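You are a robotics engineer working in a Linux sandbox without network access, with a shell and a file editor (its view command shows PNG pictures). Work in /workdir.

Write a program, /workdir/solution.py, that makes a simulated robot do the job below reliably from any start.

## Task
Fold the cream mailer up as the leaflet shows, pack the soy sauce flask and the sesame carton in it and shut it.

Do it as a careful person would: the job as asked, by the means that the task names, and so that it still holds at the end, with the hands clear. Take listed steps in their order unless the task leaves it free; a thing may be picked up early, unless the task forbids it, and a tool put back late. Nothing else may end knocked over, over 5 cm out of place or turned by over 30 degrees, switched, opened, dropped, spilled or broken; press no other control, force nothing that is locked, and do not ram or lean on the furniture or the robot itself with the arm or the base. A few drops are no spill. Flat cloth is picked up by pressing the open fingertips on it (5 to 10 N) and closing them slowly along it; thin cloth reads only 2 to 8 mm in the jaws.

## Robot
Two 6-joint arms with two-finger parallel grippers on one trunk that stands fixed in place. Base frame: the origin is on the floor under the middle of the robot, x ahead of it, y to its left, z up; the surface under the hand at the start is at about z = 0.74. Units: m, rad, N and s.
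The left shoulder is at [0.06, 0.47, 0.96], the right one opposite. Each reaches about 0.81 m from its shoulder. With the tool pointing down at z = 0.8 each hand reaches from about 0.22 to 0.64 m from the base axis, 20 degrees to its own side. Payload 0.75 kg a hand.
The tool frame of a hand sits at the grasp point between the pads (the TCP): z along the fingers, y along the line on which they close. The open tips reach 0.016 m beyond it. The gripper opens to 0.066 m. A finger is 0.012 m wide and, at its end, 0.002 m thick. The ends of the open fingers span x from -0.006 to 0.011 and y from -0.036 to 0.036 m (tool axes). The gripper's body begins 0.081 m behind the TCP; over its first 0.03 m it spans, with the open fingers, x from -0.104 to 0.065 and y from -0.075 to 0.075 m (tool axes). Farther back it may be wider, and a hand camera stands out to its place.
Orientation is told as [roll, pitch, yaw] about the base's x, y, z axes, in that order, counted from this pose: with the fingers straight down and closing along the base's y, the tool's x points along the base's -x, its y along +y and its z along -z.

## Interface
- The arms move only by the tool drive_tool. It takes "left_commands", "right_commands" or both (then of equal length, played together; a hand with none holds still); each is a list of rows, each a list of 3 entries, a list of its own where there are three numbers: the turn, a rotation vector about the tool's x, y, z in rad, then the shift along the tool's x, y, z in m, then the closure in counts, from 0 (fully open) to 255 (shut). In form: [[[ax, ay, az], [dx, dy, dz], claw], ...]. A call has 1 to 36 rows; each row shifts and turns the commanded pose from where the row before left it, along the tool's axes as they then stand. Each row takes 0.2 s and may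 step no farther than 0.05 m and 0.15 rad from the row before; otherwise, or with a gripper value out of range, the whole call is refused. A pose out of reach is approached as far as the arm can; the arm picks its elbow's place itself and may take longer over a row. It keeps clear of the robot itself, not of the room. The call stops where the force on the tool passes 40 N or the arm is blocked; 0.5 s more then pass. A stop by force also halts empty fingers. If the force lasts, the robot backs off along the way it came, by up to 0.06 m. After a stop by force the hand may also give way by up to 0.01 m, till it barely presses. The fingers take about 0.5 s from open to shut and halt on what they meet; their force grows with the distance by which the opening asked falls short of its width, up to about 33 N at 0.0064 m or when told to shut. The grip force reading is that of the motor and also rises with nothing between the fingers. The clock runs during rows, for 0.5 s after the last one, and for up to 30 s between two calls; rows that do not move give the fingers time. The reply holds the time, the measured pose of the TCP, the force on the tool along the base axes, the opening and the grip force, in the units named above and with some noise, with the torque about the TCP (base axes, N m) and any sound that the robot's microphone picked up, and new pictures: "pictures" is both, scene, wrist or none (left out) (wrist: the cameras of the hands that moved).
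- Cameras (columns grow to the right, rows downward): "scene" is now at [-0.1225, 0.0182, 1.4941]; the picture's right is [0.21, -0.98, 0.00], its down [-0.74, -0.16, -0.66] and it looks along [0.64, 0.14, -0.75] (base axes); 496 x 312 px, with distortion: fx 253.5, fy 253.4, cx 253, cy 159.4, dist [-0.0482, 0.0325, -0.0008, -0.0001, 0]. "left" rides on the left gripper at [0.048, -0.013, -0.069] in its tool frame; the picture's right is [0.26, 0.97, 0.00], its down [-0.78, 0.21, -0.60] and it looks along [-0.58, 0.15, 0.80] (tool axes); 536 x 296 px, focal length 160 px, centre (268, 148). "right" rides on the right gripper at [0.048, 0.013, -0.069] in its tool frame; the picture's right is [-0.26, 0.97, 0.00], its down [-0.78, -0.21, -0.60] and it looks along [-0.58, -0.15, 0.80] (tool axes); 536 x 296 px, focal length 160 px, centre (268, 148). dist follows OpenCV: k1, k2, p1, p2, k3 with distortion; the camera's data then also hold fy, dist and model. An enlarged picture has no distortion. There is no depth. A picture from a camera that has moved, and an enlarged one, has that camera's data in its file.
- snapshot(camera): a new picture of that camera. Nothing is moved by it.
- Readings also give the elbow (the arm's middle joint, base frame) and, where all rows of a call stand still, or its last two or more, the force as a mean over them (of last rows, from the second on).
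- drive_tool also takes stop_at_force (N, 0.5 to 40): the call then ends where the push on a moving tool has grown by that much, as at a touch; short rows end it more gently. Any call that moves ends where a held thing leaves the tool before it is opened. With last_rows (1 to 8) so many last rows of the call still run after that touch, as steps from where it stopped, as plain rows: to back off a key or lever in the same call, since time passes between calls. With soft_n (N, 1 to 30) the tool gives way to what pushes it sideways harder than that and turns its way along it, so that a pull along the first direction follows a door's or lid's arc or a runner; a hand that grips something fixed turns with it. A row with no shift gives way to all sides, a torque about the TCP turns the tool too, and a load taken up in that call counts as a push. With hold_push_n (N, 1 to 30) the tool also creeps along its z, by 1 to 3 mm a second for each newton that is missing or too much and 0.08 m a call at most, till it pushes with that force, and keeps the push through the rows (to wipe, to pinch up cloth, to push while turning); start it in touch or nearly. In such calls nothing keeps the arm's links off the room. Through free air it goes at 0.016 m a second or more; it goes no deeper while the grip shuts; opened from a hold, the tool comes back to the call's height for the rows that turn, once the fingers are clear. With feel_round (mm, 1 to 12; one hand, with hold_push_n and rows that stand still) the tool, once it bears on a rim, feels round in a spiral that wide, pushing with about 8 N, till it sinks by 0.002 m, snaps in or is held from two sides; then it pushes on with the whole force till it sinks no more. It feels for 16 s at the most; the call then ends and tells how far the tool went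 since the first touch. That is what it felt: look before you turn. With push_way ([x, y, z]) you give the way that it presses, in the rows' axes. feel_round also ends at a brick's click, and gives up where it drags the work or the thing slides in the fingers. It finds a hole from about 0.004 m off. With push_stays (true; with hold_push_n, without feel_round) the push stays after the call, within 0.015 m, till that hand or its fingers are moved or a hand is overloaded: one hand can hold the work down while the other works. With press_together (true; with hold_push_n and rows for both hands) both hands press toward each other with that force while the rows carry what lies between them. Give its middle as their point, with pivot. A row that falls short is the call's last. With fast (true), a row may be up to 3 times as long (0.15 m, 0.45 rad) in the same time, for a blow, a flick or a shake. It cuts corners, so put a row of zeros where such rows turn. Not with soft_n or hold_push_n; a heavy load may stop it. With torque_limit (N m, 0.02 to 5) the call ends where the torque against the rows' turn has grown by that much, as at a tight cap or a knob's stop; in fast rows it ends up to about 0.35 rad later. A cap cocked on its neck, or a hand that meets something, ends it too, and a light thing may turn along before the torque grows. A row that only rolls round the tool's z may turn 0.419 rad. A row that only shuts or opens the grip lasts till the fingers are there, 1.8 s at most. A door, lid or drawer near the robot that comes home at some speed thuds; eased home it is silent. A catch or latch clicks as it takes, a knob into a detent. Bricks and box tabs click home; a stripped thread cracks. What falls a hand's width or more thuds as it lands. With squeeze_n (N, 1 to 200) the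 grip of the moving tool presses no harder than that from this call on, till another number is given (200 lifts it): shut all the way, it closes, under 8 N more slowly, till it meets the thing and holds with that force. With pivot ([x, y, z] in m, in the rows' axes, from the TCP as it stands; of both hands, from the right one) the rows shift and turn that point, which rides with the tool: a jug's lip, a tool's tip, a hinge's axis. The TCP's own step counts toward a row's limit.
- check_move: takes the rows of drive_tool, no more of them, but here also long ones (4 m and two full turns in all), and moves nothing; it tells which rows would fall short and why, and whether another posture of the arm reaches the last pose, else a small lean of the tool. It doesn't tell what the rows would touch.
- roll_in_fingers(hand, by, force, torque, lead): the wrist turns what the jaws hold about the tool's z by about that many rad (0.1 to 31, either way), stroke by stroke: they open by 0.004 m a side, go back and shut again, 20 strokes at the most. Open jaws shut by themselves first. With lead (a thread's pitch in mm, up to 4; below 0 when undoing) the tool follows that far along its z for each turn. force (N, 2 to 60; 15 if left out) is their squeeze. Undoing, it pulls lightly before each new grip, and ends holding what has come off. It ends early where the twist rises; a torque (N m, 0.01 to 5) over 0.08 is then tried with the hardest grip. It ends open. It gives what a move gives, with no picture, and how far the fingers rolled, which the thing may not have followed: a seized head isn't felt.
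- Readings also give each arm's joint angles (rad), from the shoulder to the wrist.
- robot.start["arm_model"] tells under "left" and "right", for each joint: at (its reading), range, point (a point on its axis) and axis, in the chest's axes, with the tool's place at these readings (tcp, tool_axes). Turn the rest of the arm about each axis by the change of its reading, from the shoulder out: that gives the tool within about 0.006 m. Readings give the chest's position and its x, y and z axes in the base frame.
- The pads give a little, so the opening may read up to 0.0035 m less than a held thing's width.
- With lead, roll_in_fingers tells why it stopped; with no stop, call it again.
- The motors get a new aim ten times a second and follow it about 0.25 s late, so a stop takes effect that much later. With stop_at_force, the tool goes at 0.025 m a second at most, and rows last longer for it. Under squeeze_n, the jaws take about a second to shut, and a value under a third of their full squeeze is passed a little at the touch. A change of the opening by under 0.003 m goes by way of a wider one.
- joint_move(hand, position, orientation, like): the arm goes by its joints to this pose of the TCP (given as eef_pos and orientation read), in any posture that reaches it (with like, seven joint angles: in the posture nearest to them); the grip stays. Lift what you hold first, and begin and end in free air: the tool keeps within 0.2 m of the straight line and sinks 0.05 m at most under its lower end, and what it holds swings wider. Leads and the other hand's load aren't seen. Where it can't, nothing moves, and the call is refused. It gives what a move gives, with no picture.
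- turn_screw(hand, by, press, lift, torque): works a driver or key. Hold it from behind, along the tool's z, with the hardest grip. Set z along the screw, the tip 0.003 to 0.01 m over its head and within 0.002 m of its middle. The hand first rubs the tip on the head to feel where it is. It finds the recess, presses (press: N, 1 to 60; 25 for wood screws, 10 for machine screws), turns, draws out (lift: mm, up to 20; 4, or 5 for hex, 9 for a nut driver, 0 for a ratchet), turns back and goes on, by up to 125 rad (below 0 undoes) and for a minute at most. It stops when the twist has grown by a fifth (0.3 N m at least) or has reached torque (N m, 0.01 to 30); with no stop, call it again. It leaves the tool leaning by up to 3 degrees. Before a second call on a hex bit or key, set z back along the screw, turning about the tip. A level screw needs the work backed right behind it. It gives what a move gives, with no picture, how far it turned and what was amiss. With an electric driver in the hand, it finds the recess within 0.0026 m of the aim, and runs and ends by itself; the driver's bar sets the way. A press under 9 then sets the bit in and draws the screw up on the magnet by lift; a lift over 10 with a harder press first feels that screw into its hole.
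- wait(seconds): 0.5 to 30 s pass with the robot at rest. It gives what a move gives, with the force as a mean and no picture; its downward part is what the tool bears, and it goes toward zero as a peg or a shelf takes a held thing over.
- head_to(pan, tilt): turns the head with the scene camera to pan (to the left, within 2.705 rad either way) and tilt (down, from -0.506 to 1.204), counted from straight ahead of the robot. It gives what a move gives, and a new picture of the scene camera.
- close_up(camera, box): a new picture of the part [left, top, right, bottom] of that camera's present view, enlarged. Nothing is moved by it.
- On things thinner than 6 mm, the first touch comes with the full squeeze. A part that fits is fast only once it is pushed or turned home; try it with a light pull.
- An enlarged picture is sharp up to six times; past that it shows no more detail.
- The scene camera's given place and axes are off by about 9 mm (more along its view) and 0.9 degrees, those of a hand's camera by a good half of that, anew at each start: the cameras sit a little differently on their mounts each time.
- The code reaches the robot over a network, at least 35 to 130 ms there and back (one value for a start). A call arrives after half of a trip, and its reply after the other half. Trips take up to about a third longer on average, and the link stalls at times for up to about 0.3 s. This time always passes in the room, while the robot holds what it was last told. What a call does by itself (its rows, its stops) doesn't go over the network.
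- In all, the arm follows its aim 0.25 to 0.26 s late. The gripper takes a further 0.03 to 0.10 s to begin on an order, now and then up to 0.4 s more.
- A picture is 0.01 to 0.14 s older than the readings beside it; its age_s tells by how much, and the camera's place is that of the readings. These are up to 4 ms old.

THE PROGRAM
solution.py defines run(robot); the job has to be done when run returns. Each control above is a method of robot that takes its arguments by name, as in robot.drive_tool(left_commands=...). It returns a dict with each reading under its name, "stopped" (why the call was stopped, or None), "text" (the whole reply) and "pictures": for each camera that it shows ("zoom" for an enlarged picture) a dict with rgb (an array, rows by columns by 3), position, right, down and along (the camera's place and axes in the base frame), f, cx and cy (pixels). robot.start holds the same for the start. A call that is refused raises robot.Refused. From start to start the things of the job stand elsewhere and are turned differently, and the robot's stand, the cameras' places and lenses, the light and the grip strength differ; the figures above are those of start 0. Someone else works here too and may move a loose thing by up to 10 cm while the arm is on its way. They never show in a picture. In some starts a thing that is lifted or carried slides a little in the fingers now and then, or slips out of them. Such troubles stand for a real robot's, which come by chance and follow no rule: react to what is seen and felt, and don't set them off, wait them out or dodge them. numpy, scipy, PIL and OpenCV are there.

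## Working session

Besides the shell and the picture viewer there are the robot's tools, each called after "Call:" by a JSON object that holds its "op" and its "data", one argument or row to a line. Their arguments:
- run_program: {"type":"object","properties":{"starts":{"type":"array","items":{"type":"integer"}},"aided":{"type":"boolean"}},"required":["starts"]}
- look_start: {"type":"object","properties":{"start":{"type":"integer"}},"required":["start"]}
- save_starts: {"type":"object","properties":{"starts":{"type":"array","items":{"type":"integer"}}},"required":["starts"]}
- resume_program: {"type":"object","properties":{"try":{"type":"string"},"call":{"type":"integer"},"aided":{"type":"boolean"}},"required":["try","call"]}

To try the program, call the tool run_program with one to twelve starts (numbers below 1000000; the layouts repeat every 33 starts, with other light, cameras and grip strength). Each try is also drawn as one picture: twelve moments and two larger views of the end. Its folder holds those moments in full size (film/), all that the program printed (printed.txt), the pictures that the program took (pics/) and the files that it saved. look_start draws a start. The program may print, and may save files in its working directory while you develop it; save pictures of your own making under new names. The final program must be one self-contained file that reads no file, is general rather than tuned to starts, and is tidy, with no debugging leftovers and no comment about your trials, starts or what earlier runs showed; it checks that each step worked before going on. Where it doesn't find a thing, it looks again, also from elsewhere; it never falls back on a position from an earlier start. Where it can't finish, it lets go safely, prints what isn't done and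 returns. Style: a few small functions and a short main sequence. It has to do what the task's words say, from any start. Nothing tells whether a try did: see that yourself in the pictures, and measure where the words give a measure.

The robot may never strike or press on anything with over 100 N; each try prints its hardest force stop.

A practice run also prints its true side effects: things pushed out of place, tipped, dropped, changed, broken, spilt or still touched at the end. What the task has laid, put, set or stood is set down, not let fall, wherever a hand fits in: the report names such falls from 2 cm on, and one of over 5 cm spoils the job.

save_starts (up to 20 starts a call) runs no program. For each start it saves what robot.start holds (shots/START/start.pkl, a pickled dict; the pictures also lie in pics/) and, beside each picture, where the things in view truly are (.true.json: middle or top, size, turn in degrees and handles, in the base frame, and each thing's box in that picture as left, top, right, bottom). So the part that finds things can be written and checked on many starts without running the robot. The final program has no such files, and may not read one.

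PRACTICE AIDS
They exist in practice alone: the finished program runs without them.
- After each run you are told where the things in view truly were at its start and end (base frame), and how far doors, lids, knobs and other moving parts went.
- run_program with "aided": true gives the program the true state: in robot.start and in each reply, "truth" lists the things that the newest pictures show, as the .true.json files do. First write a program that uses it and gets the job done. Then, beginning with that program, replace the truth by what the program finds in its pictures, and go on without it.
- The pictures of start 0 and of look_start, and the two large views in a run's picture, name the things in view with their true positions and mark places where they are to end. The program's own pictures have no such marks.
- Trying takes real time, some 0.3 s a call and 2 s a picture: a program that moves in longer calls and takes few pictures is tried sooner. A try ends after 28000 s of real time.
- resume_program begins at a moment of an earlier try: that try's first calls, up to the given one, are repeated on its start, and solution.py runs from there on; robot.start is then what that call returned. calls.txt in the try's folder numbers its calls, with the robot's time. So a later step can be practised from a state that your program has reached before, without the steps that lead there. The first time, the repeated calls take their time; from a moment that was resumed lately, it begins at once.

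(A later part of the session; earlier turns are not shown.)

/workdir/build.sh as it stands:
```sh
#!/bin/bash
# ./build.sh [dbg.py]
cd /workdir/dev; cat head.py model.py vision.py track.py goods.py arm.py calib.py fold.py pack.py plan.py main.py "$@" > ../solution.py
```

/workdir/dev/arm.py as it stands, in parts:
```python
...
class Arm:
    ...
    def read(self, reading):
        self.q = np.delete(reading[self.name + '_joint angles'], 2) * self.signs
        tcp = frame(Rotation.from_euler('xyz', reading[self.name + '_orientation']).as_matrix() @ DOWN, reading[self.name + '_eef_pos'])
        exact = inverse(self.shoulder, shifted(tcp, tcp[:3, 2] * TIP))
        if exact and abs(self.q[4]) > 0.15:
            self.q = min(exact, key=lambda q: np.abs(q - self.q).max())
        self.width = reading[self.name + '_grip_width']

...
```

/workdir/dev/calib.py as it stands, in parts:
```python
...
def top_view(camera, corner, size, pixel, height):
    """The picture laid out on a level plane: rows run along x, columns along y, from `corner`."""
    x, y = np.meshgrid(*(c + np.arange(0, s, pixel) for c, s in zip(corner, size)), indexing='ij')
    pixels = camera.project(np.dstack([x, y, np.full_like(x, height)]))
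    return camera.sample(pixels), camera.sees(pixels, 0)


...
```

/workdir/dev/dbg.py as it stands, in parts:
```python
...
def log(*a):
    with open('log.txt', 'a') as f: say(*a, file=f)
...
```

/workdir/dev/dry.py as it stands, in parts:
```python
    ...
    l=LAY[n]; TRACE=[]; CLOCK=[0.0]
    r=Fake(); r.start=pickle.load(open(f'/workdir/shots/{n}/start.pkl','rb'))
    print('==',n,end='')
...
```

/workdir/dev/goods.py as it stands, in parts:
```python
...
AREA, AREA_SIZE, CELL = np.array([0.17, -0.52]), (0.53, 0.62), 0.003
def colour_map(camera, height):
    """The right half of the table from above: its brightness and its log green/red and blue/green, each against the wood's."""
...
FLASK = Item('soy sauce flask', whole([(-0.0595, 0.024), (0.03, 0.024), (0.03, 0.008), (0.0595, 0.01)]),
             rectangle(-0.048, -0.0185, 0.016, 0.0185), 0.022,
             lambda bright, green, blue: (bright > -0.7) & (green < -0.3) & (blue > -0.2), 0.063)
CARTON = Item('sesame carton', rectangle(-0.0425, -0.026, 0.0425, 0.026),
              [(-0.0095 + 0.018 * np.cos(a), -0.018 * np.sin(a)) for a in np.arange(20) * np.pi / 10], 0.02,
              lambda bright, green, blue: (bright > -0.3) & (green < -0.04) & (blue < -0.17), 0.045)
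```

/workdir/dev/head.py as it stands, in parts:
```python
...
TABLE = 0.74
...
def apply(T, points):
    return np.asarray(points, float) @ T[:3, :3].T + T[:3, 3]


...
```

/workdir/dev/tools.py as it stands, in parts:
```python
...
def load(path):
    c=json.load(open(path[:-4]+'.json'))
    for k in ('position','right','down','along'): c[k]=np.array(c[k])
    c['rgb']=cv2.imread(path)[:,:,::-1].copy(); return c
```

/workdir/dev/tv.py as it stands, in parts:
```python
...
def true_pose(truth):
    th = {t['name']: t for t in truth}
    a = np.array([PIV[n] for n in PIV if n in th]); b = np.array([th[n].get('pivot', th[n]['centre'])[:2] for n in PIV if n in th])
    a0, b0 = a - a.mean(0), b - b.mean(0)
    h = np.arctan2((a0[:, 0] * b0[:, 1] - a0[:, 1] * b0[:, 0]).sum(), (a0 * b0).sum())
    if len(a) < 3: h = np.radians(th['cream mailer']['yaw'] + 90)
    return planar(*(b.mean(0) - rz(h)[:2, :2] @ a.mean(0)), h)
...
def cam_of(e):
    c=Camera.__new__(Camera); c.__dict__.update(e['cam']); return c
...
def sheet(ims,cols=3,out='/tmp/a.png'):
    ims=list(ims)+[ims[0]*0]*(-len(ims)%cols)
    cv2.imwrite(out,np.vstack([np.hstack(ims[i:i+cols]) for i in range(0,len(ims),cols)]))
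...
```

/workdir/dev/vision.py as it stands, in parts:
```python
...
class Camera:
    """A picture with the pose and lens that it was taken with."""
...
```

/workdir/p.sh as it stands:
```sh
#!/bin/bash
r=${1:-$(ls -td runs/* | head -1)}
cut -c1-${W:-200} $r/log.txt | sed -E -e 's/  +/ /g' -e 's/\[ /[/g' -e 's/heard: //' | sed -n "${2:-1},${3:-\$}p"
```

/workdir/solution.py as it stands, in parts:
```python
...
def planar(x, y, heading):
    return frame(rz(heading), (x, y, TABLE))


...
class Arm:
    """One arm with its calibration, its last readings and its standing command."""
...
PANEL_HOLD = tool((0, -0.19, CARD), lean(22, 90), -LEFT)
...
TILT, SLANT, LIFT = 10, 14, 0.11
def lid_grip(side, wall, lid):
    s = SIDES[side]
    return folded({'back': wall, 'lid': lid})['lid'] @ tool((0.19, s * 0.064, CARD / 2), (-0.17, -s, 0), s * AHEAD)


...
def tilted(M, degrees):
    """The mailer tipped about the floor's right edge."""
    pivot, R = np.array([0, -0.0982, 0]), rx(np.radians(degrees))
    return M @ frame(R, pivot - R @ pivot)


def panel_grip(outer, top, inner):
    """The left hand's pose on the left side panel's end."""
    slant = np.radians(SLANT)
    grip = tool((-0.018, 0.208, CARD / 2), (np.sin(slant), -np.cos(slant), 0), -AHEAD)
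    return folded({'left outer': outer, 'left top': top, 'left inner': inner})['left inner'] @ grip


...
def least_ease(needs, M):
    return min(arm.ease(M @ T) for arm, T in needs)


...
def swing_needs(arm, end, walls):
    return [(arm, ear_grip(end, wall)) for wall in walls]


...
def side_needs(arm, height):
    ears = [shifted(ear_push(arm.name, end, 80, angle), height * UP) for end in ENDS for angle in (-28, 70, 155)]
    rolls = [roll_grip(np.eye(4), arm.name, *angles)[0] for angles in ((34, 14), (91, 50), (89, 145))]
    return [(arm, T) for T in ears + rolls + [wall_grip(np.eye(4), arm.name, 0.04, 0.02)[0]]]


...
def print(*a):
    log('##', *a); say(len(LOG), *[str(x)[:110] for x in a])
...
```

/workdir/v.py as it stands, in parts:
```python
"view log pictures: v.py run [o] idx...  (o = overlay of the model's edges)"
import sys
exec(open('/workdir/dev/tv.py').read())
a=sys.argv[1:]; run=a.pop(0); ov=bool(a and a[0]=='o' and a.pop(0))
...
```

View /tmp/a.png

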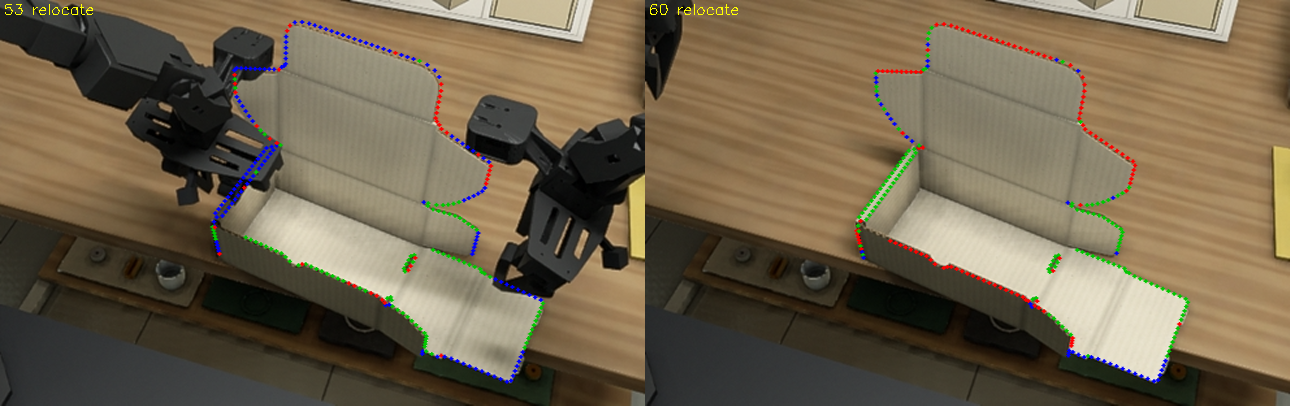

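```bash
cd /workdir; cat > /tmp/e.py <<'E'
exec(open('/workdir/dev/tv.py').read())
ims=[]
for n in range(20):
    st=pickle.load(open(f'/workdir/shots/{n}/start.pkl','rb')); cam=Camera(st['pictures']['scene'])
    v,seen=top_view(cam,(0.05,-0.6),(0.85,1.25),0.005,TABLE)
    img=np.uint8(v)[::-1,::-1,::-1].copy()
    for x in (0.2,0.3): r=int((0.9-x)/0.005); img[r,::4]=(0,255,0)
    cv2.putText(img,str(n),(3,14),0,0.5,(0,0,255),1); ims.append(img)
sheet(ims,5)
E
python3 /tmp/e.py
```

```text
(no output)
```

View /tmp/a.png

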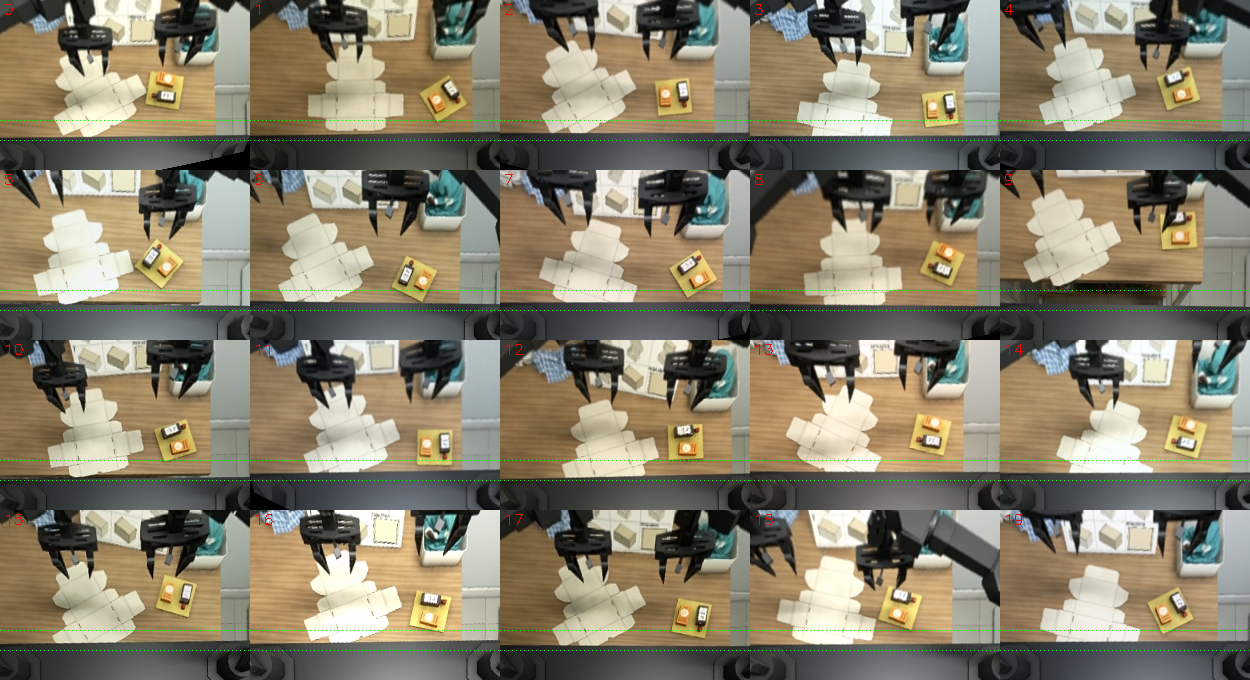

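```bash
cd /workdir; W=130 ./p.sh runs/059_start13 5 200 | grep -v "raise_left_side:10[56]\|raise_ear:8[78][38]"
```

```text
 place [0.43 0.18] -15.0 ease 0.39 clear 0.080
 place [0.39 0.18] -12.0 ease 0.19 clear 0.075
 place [0.355 0.115] 13.0 ease 0.19 clear 0.093
4 LOOK raise_wall:941 68s d=0,0,0.0 t0 | L59,212,103 w66.0 fit 0.88 b?-0 
 place [0.346 0.234] -9.0 ease 0.14 clear 0.018
5 present_ear:931 76s d=-24,-6,6.0 t0 | L-11,46,3 w66.0 
6 present_ear:932 78s d=-25,-6,6.3 t0 | L-14,43,104 w66.0 
7 LOOK present_ear:934 78s d=-0,-0,0.2 t0 | L16,47,104 w66.0 fit 0.81 
 place [0.347 0.239] -6.0 ease 0.17 clear 0.017
8 present_ear:931 85s d=-4,0,1.4 t0 | L16,53,3 w65.7 
9 present_ear:932 87s d=-5,0,1.5 t0 | L14,54,103 w65.7 
10 LOOK present_ear:934 87s d=-0,-0,0.2 t0 | L20,53,103 w65.7 fit 0.84 
 place [0.346 0.241] -6.0 ease 0.17 clear 0.018
11 present_ear:931 94s d=-0,-0,0.1 t0 | L14,50,3 w66.2 
12 present_ear:932 96s d=0,0,0.5 t0 | L17,55,105 w66.2 
13 LOOK present_ear:934 96s d=-0,-0,0.4 t0 | L17,55,105 w66.2 fit 0.84 
15 LOOK raise_ear:879 98s d=-0,-0,0.3 t0 | L89,119,71 w66.2 fit 0.80 
17 raise_ear:886 105s d=-0,-3,0.3 t0 | L89,120,2 w52.3 
18 raise_ear:887 109s d=-0,-3,0.3 t0 lbe=11 | L86,109,23 w46.1 
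19 raise_ear:889 111s d=-1,-5,0.5 t0 | L90,132,86 w65.7 
20 LOOK raise_ear:891 111s d=-0,-0,0.2 t0 | L91,137,86 w65.7 fit 0.81 
21 take_ear:906 120s d=-1,-7,-0.5 t0 lbe=15 | L94,116,26 w49.6 
22 take_ear:907 121s d=-2,-16,-1.3 t0 lbe=41 | L95,112,32 w2.4 
23 LOOK raise_wall:956 149s d=-0,-0,0.0 t0 lbe=4 b=85 rbe=-10 | L51,184,76 w44.6 fit 0.88 b?85 
24 LOOK raise_wall:941 155s d=-1,-1,0.1 t0 | L-60,213,104 w63.6 fit 0.90 f?-1 
26 LOOK raise_ear:879 158s d=-0,-0,0.2 t0 | L-91,119,70 w63.6 fit 0.87 
28 raise_ear:886 165s d=1,-2,0.7 t0 | L-91,121,2 w52.3 
29 raise_ear:887 169s d=0,1,1.2 t0 | L-93,112,23 w47.1 
30 raise_ear:889 172s d=2,-2,2.2 t0 lfe=5 | L-91,132,86 w65.9 
31 LOOK raise_ear:891 172s d=-0,-0,0.3 t0 | L-89,137,86 w65.9 fit 0.80 lfe?20 
32 take_ear:906 178s d=6,-10,3.3 t0 | L-97,119,25 w49.8 
33 take_ear:907 180s d=8,-18,5.4 t0 b=81 | L-98,117,25 w0.0 
35 LOOK raise_ear:879 185s d=-0,-0,-0.1 t0 | L-84,146,72 w64.1 fit 0.88 
37 raise_ear:886 193s d=-0,2,-0.3 t0 lfe=10 | L-92,125,2 w52.5 
38 raise_ear:887 197s d=0,3,0.5 t0 lfe=66 | L-93,112,25 w49.8 
39 raise_ear:889 199s d=1,2,0.8 t0 lfe=32 | L-91,133,84 w66.1 
40 LOOK raise_ear:891 199s d=-0,-0,0.3 t0 | L-91,132,84 w66.1 fit 0.85 
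41 take_ear:906 206s d=-0,-0,0.3 t0 | L-97,116,23 w50.6 
42 take_ear:907 208s d=0,-1,0.3 t0 lfe=45 | L-96,116,24 w2.0 
43 LOOK raise_wall:956 235s d=-0,-0,0.2 t0 lfe=4 f=88 rfe=-13 | L-54,176,79 w44.6 fit 0.89 f?87 
44 LOOK fold_left_ears:1004 235s d=-0,-0,0.2 t0 | L-54,176,79 w44.6 fit 0.88 
45 LOOK hold_panel:970 245s d=0,-1,0.2 t0 | L-55,173,80 w44.6 R-1,-193,6 w65.9 fit 0.88 
46 LOOK fold_left_ears:1009 263s d=-0,-0,0.2 t0 lbe=90 | L30,164,104 w0.0 R-2,-193,6 w65.9 fit 0.85 lbe?90 
47 LOOK fold_left_ears:1009 279s d=0,-0,0.1 t0 lfe=94 | L-29,165,105 w0.0 R-2,-192,6 w65.9 fit 0.85 lfe?95 rbe?-15 
48 LOOK raise_left_side:1049 283s d=0,0,0.1 t0 | L-28,166,106 w0.0 R-1,-193,127 w66.0 fit 0.89 lo?1 
60 LOOK roll_left_side:1138 313s d=-0,-0,0.1 t0 | L-21,192,131 w39.9 R72,-168,152 w39.9 fit 0.87 lo?48 
61 LOOK hold_panel:970 322s d=0,-1,0.1 t0 rfe=-9 | L-20,190,133 w39.9 R-1,-189,7 w65.6 fit 0.83 
62 LOOK nudge_front:1081 328s d=-0,-1,0.2 t0 f=88 | L-93,47,130 w0.0 R-1,-189,6 w65.6 fit 0.75 lfe?98 
 STOP row 16 (left ): the held thing left the tool; the commanded pose is no
63 roll:1118 340s d=2,-0,-0.3 t0 lfe=90 lt=98 lo=90 li=35 | L-22,85,44 w33.6 R0,-189,6 w65.6 
64 roll:1120 342s d=1,-1,-0.1 t1 li=102 lt=72 | L-20,92,25 w14.0 R0,-190,6 w65.7 
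 STOP row 2 (left ): the held thing left the tool; the commanded pose is now
65 roll:1123 345s d=2,-1,0.1 t0 lt=78 | L-19,95,27 w9.3 R-1,-189,6 w65.7 
66 roll:1126 347s d=1,1,0.3 t0 li=98 lt=82 f=83 | L-23,96,8 w9.3 R-1,-188,6 w65.7 click, click
67 roll:1127 349s d=1,1,0.3 t0 | L-22,98,7 w12.4 R-1,-188,6 w65.7 
68 LOOK roll_right_side:1181 354s d=1,0,-0.2 t0 | L-32,95,90 w29.2 R-4,-191,124 w65.7 fit 0.66 ro?-0 
69 take_wall:1151 358s d=2,-1,-0.1 t0 | L-14,94,23 w8.2 R-4,-190,126 w65.7 
70 LOOK take_wall:1154 358s d=1,0,0.2 t0 | L-16,95,23 w8.2 R-4,-189,126 w65.7 fit 0.72 
71 fold_right_ears:1165 362s d=-29,-74,21.2 t2 rfe=-21 | L-79,9,130 w8.2 R-1,-190,127 w65.8 
72 LOOK fold_right_ears:1170 378s d=1,-1,0.0 t2 rbe=79 rfe=-13 | L-16,93,24 w8.2 R12,-169,92 w0.0 fit 0.68 rbe?100 
73 LOOK fold_right_ears:1170 394s d=1,-2,0.1 t2 rfe=89 | L-16,93,24 w8.2 R-24,-166,92 w0.0 fit 0.69 rfe?90 rbe?100 
74 fold_right_ears:1173 401s d=2,3,1.4 t0 ri=8 rt=9 ro=39 | L-17,97,-85 w8.2 R-26,-178,-32 w3.9 
75 roll:1118 405s d=3,0,0.9 t0 rt=88 ro=90 ri=54 rbe=90 | L-16,95,22 w8.2 R-23,-85,40 w31.2 
 STOP row 10 (right ): the held thing left the tool; the commanded pose is n
76 roll:1120 409s d=3,-0,0.3 t0 ri=108 rt=70 | L-15,95,22 w8.2 R-17,-94,25 w12.5 
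 STOP row 3 (right ): the held thing left the tool; the commanded pose is no
77 roll:1123 412s d=3,-1,0.3 t0 | L-15,94,22 w8.2 R-16,-95,25 w9.5 
 STOP row 1 (right ): the held thing left the tool; the commanded pose is no
78 roll:1126 415s d=3,-1,0.3 t0 ri=100 rt=80 | L-15,94,22 w8.2 R-18,-96,9 w9.4 click, click
79 roll:1127 417s d=2,-1,0.3 t0 | L-15,94,22 w8.2 R-19,-98,5 w12.3 
80 LOOK roll_right_side:1191 421s d=1,-1,0.1 t0 | fit 0.89 
81 LOOK packed:1244 421s d=1,-1,0.1 t0 | fit 0.90 
82 flask packed 421s d=1,-1,0.1 t0 | 0.19 err 321,52,-155 z0.748 t0 
83 flask packed 421s d=1,-1,0.1 t0 | 0.23 err 323,53,24 z0.748 t0 
84 flask find 424s d=1,-0,0.1 t0 | 0.59 err 2,1,-0 z0.748 t0 
85 flask pick 430s d=1,-1,0.3 t0 | 0.58 err 2,1,-0 z0.748 t0 
86 LOOK pack:1253 434s d=1,-1,0.1 t0 | fit 0.89 
87 put:1234 442s d=1,-1,0.1 t0 | R-19,6,102 w49.1 
88 put:1237 443s d=2,-1,0.4 t0 | R1,3,22 w49.1 
89 put:1238 445s d=2,-1,0.4 t0 | R2,4,22 w60.2 
90 put:1239 448s d=2,-1,0.5 t0 | R-14,-150,101 w60.2 
91 LOOK packed:1244 448s d=1,-1,-0.1 t0 | R-17,-149,101 w60.2 fit 0.88 
92 flask packed 448s d=1,-1,-0.1 t0 | R-17,-149,101 w60.2 0.58 err 1,-1,-1 z0.743 t0 
93 flask packed 448s d=1,-1,-0.1 t0 | R-17,-149,101 w60.2 0.51 err -30,-0,179 z0.743 t0 
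94 LOOK packed:1244 448s d=1,-1,-0.1 t0 | R-17,-149,101 w60.2 fit 0.87 
95 carton packed 448s d=1,-1,-0.1 t0 | R-17,-149,101 w60.2 0.43 err 325,232,-149 z0.748 t0 
96 carton packed 448s d=1,-1,-0.1 t0 | R-17,-149,101 w60.2 0.42 err 322,236,29 z0.748 t0 
97 LOOK fold_wings_and_flap:1303 448s d=2,-1,-0.0 t0 | R-17,-149,101 w60.2 fit 0.88 lw?-0 rw?-1 fl?-1 
98 LOOK fold_wings_and_flap:1305 460s d=1,-0,0.6 t2 | L70,65,131 w2.0 R-18,-149,102 w60.2 fit 0.83 
99 fold_wing:1276 464s d=1,-0,0.3 t2 rw=9 | L71,65,131 w2.0 R77,-127,136 w0.0 
100 fold_wing:1279 482s d=-2,0,-1.3 t3 rw=172 li=4 | L70,64,130 w2.2 R65,-53,138 w7.3 
101 LOOK fold_wings_and_flap:1308 485s d=0,-1,0.4 t3 | L63,171,151 w39.8 R71,-52,138 w7.2 fit 0.78 
102 LOOK crease_flap:1296 500s d=2,-1,0.4 t1 fl=62 lw=-5 | L34,157,198 w35.0 R67,-52,136 w7.1 fit 0.83 fl?62 
103 fold_wing:1276 505s d=2,-0,0.3 t0 lw=4 | L76,128,136 w0.0 R67,-52,136 w7.1 
104 fold_wing:1279 523s d=3,-1,-0.4 t0 lw=172 | L67,49,134 w8.1 R68,-53,136 w7.1 
105 LOOK fold_wings_and_flap:1315 526s d=2,-1,-0.1 t0 rw=104 lw=102 | L49,176,157 w51.3 R52,-177,156 w50.9 fit 0.82 lw?110 rw?115
106 LOOK shut_lid:1335 526s d=2,-1,-0.1 t0 | L49,176,157 w51.3 R52,-177,156 w50.9 fit 0.83 li?0 lw?110 rw?116 
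107 shut_lid:1337 534s d=2,-1,-0.0 t0 rt=86 ri=94 li=1 | L48,176,158 w51.3 R-33,-88,72 w30.1 
108 LOOK shut_lid:1338 534s d=2,-1,-0.1 t0 | L48,176,158 w51.3 R-33,-88,72 w30.1 fit 0.81 lw?110 rw?116 
109 shut_lid:1341 541s d=2,-1,0.2 t0 | L72,0,179 w65.2 R-33,-88,71 w30.1 
110 shut_lid:1342 543s d=2,-1,0.2 t0 ri=91 li=17 | L17,2,168 w65.4 R-33,-88,71 w30.2 
111 shut_lid:1346 557s d=2,-1,0.2 t0 fl=100 rt=90 li=66 | L-42,-2,89 w66.3 R-33,-88,71 w30.2 
112 shut_lid:1347 559s d=-1,-2,-0.1 t0 li=72 | L-50,-2,87 w66.3 R-35,-139,106 w30.2 
113 shut_lid:1348 560s d=-2,-2,-0.2 t0 fl=88 li=91 | L-54,-2,71 w65.4 R-36,-139,106 w30.2 
114 shut_lid:1351 571s d=-4,3,-0.5 t0 | L-56,2,188 w65.9 R-36,-139,107 w30.2 
115 LOOK shut_lid:1354 575s d=1,-1,0.2 t0 | fit 0.85 li?93 lw?110 
```

```bash
cd /workdir; W=130 ./p.sh runs/059_start18 5 50 | grep "place\|LOOK\|present\|887\|##\|STOP"
```

```text
 place [0.479 0.237] -16.0 ease 0.18 clear 0.007
 place [0.353 0.225] -27.0 ease 0.04 clear 0.027
 place [0.336 0.141] 11.0 ease 0.19 clear 0.016
4 LOOK raise_wall:941 66s d=-0,-0,-0.1 t0 | L61,214,104 w65.7 fit 0.89 b?-0 
 place [0.342 0.277] -1.0 ease 0.17 clear 0.019
5 present_ear:931 75s d=-11,6,3.3 t0 | L4,60,3 w65.7 
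6 present_ear:932 77s d=-11,6,3.5 t0 | L1,64,105 w65.7 
7 LOOK present_ear:934 77s d=-0,-0,0.2 t0 | L15,57,105 w65.7 fit 0.83 
 place [0.341 0.274] -1.0 ease 0.18 clear 0.018
8 present_ear:931 84s d=-1,-0,0.3 t0 | L17,51,3 w65.9 
9 present_ear:932 86s d=-1,0,0.6 t0 | L14,53,105 w66.0 
10 LOOK present_ear:934 86s d=-0,-0,0.3 t0 | L15,53,105 w66.0 fit 0.80 
 place [0.34 0.275] -2.0 ease 0.17 clear 0.017
11 present_ear:931 92s d=-0,-0,0.3 t0 | L16,50,3 w65.7 
12 present_ear:932 94s d=-0,0,0.1 t0 | L16,52,105 w65.8 
13 LOOK present_ear:934 94s d=-0,0,0.1 t0 | L17,52,105 w65.8 fit 0.80 
15 LOOK raise_ear:879 97s d=-0,0,0.0 t0 | L90,120,72 w65.8 fit 0.83 
18 raise_ear:887 107s d=0,-1,0.6 t0 lbe=57 | L90,111,26 w50.1 
20 LOOK raise_ear:891 110s d=-0,-0,-0.0 t0 | L91,135,85 w66.0 fit 0.84 
23 LOOK raise_wall:956 146s d=0,-0,-0.1 t0 lbe=4 b=86 | L48,179,77 w45.4 fit 0.93 b?86 
24 LOOK raise_wall:941 152s d=-0,-0,-0.0 t0 | L-61,212,103 w65.7 fit 0.91 f?-1 
26 LOOK raise_ear:879 156s d=0,-0,-0.0 t0 | L-89,120,72 w65.7 fit 0.90 
29 raise_ear:887 166s d=1,-2,0.6 t0 lfe=57 | L-90,108,26 w49.9 
31 LOOK raise_ear:891 169s d=-0,-0,0.0 t0 | L-89,137,85 w65.4 fit 0.88 
34 LOOK raise_wall:956 204s d=-0,-1,0.2 t0 lfe=3 f=87 b=76 rfe=-9 | L-57,174,79 w45.0 fit 0.92 f?86 
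35 LOOK fold_left_ears:1004 204s d=-0,-1,0.2 t0 | L-57,174,79 w45.0 fit 0.92 
36 LOOK hold_panel:970 214s d=-0,-1,0.2 t0 rbe=-10 | L-58,173,80 w45.0 R2,-190,5 w65.9 fit 0.82 
37 LOOK fold_left_ears:1009 231s d=-0,-1,0.3 t0 lbe=88 | L31,165,105 w0.1 R2,-190,5 w65.9 fit 0.83 lbe?87 
38 LOOK fold_left_ears:1009 247s d=-0,-1,0.3 t0 lfe=90 | L-29,163,102 w0.1 R2,-190,5 w65.9 fit 0.81 lfe?90 
39 LOOK raise_left_side:1049 251s d=-0,-0,0.2 t0 | L-28,165,104 w0.1 R0,-188,126 w66.0 fit 0.79 lo?0 
41 LOOK raise_left_side:1053 261s d=-0,-0,0.2 t0 | L-28,164,105 w0.1 R87,-62,131 w1.7 fit 0.76 
## raise_left_side: the right arm cannot reach [0.395 0.114 0.875]
```

```bash
cd /workdir; export OMP_NUM_THREADS=1; ./build.sh; cat > /tmp/e.py <<'E'
import pickle
exec(open('/workdir/solution.py').read())
st=pickle.load(open(f'/workdir/shots/18/start.pkl','rb')); L,R=Arm('left',st),Arm('right',st)
groups={'s':swing_needs(L, 'front', (90, 165)),'e':side_needs(L, 0),'p':[(L, panel_grip(outer, 0, 20)) for outer in (10, 90)],
 'l':[(R, lid_grip('right', wall, -12)) for wall in (76, 104)]+[(R,tilted(np.eye(4),TILT)@lid_grip('right',90,-12))],'h':[(R, PANEL_HOLD)]}
for h in (-24,-16,-8,0,8):
    print('heading',h)
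    for y in (0.27,0.24,0.21,0.18,0.15):
        row=''
        for x in np.arange(0.30,0.49,0.025):
            M=planar(x,y,np.radians(h)); e={k:least_ease(n,M) for k,n in groups.items()}; k=min(e,key=e.get)
            row+=' %s%3d'%(k,max(100*e[k],-99))
        print(y,row)
E
python3 /tmp/e.py
```

```text
heading -24
0.27  l-10 l -5 l-14 l -9 l  0 e -9 e-14 e-38
0.24  l -6 l-10 l-14 l -7 l  1 e -8 e-12 e-37
0.21  l -7 l-13 l-11 l -5 l  1 e -8 e-12 e-37
0.18  l-11 l-13 l -9 l -3 l  2 e -9 e-13 e-38
0.15  l-12 l-12 l -7 l -2 e  1 e-11 e-16 e-41
heading -16
0.27  e  1 e  4 e  8 l  5 l -3 l-16 l-17 l-34
0.24  l  0 e  8 e 11 l 14 l  7 l  0 l-12 l-14
0.21  l  0 l  7 l 14 e 18 l 16 e  8 e -2 l-10
0.18  l  0 l  6 l 12 l 19 e 16 e  8 e -2 e -1
0.15  l  0 l  5 l 11 l 17 e 16 e  7 e -3 s -3
heading -8
0.27  e  3 l  4 l -3 l-17 l-17 l-34 l-52 l-70
0.24  e  7 e  9 l  7 l  0 l-11 l-13 l-31 l-50
0.21  e  6 e  9 e 13 l  9 l  1 l -9 l-12 l-31
0.18  e  2 e  6 e 10 e 14 l 10 l  2 l-10 l-13
0.15  e  0 e  4 e  8 e 12 e 17 l 10 l  1 l-12
heading 0
0.27  l -6 l -4 l-20 l-37 l-54 l-72 l-90 l-99
0.24  e  2 l -1 l-14 l-15 l-33 l-51 l-70 l-89
0.21  e -2 e  0 l  0 l-11 l-13 l-32 l-51 l-71
0.18  e -7 e -3 e  0 l  1 l-10 l-13 l-33 l-53
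0.15  e -9 e -4 e  0 e  3 l  1 l-12 l-16 l-37
heading 8
0.27  l-26 l-43 l-59 l-76 l-94 l-99 l-99 l-99
0.24  e -6 l-20 l-38 l-55 l-73 l-92 l-99 l-99
0.21  e-11 l-15 l-17 l-35 l-54 l-73 l-92 l-99
0.18  e-13 e-11 l-13 l-15 l-35 l-54 l-75 l-95
0.15  e -8 e -8 e -5 l-13 l-17 l-37 l-58 l-78
```

```bash
cd /workdir; cat > /tmp/e.py <<'E'
exec(open('/workdir/dev/tv.py').read()); exec(open('/workdir/dev/goods.py').read())
ims=[]
def areas(cam,M):
    global AREA,AREA_SIZE
    AREA,AREA_SIZE=M[:2,3]-0.2,(0.4,0.4); out=[]
    for it,z in ((FLASK,0.025),(CARTON,0.045)):
        m=it.coloured(*colour_map(cam,z)); P=apply(np.linalg.inv(M),np.c_[AREA+CELL*np.argwhere(m),np.full(m.sum(),TABLE)])
        out.append(round(((np.abs(P[:,0])<0.055)&(np.abs(P[:,1])<0.09)).sum()*CELL**2*1e4,1))
    return out
for r in sorted(glob.glob('/workdir/runs/056*'))+['/workdir/runs/059_start13']:
    L=pickle.load(open(r+'/log.pkl','rb')); row=[]
    for e in L:
        if e['label'] in('open','packed') or e['label'].startswith('LOOK packed'):
            M=e.get('M'); M=true_pose(e['truth']) if M is None else M
            row.append(areas(cam_of(e),M))
            if len(row)>1 and len(ims)<9: ims.append(cv2.resize(cam_of(e).rgb[...,::-1],(400,252)))
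    print(r[-8:],row)
sheet(ims,3)
E
python3 /tmp/e.py
```

```text
_start10 []
6_start4 [[np.float64(0.0), np.float64(0.0)], [np.float64(3.5), np.float64(0.0)], [np.float64(1.8), np.float64(41.8)]]
6_start5 [[np.float64(0.0), np.float64(0.0)], [np.float64(3.3), np.float64(0.0)], [np.float64(3.2), np.float64(42.3)]]
6_start6 [[np.float64(0.0), np.float64(0.0)], [np.float64(3.6), np.float64(0.0)], [np.float64(3.2), np.float64(42.5)]]
6_start7 [[np.float64(0.0), np.float64(0.0)], [np.float64(3.7), np.float64(0.0)], [np.float64(2.4), np.float64(42.7)]]
6_start8 [[np.float64(0.0), np.float64(0.0)], [np.float64(3.4), np.float64(0.0)], [np.float64(2.8), np.float64(42.3)]]
_start13 [[np.float64(0.0), np.float64(0.0)], [np.float64(3.5), np.float64(0.0)], [np.float64(3.5), np.float64(0.0)]]
```

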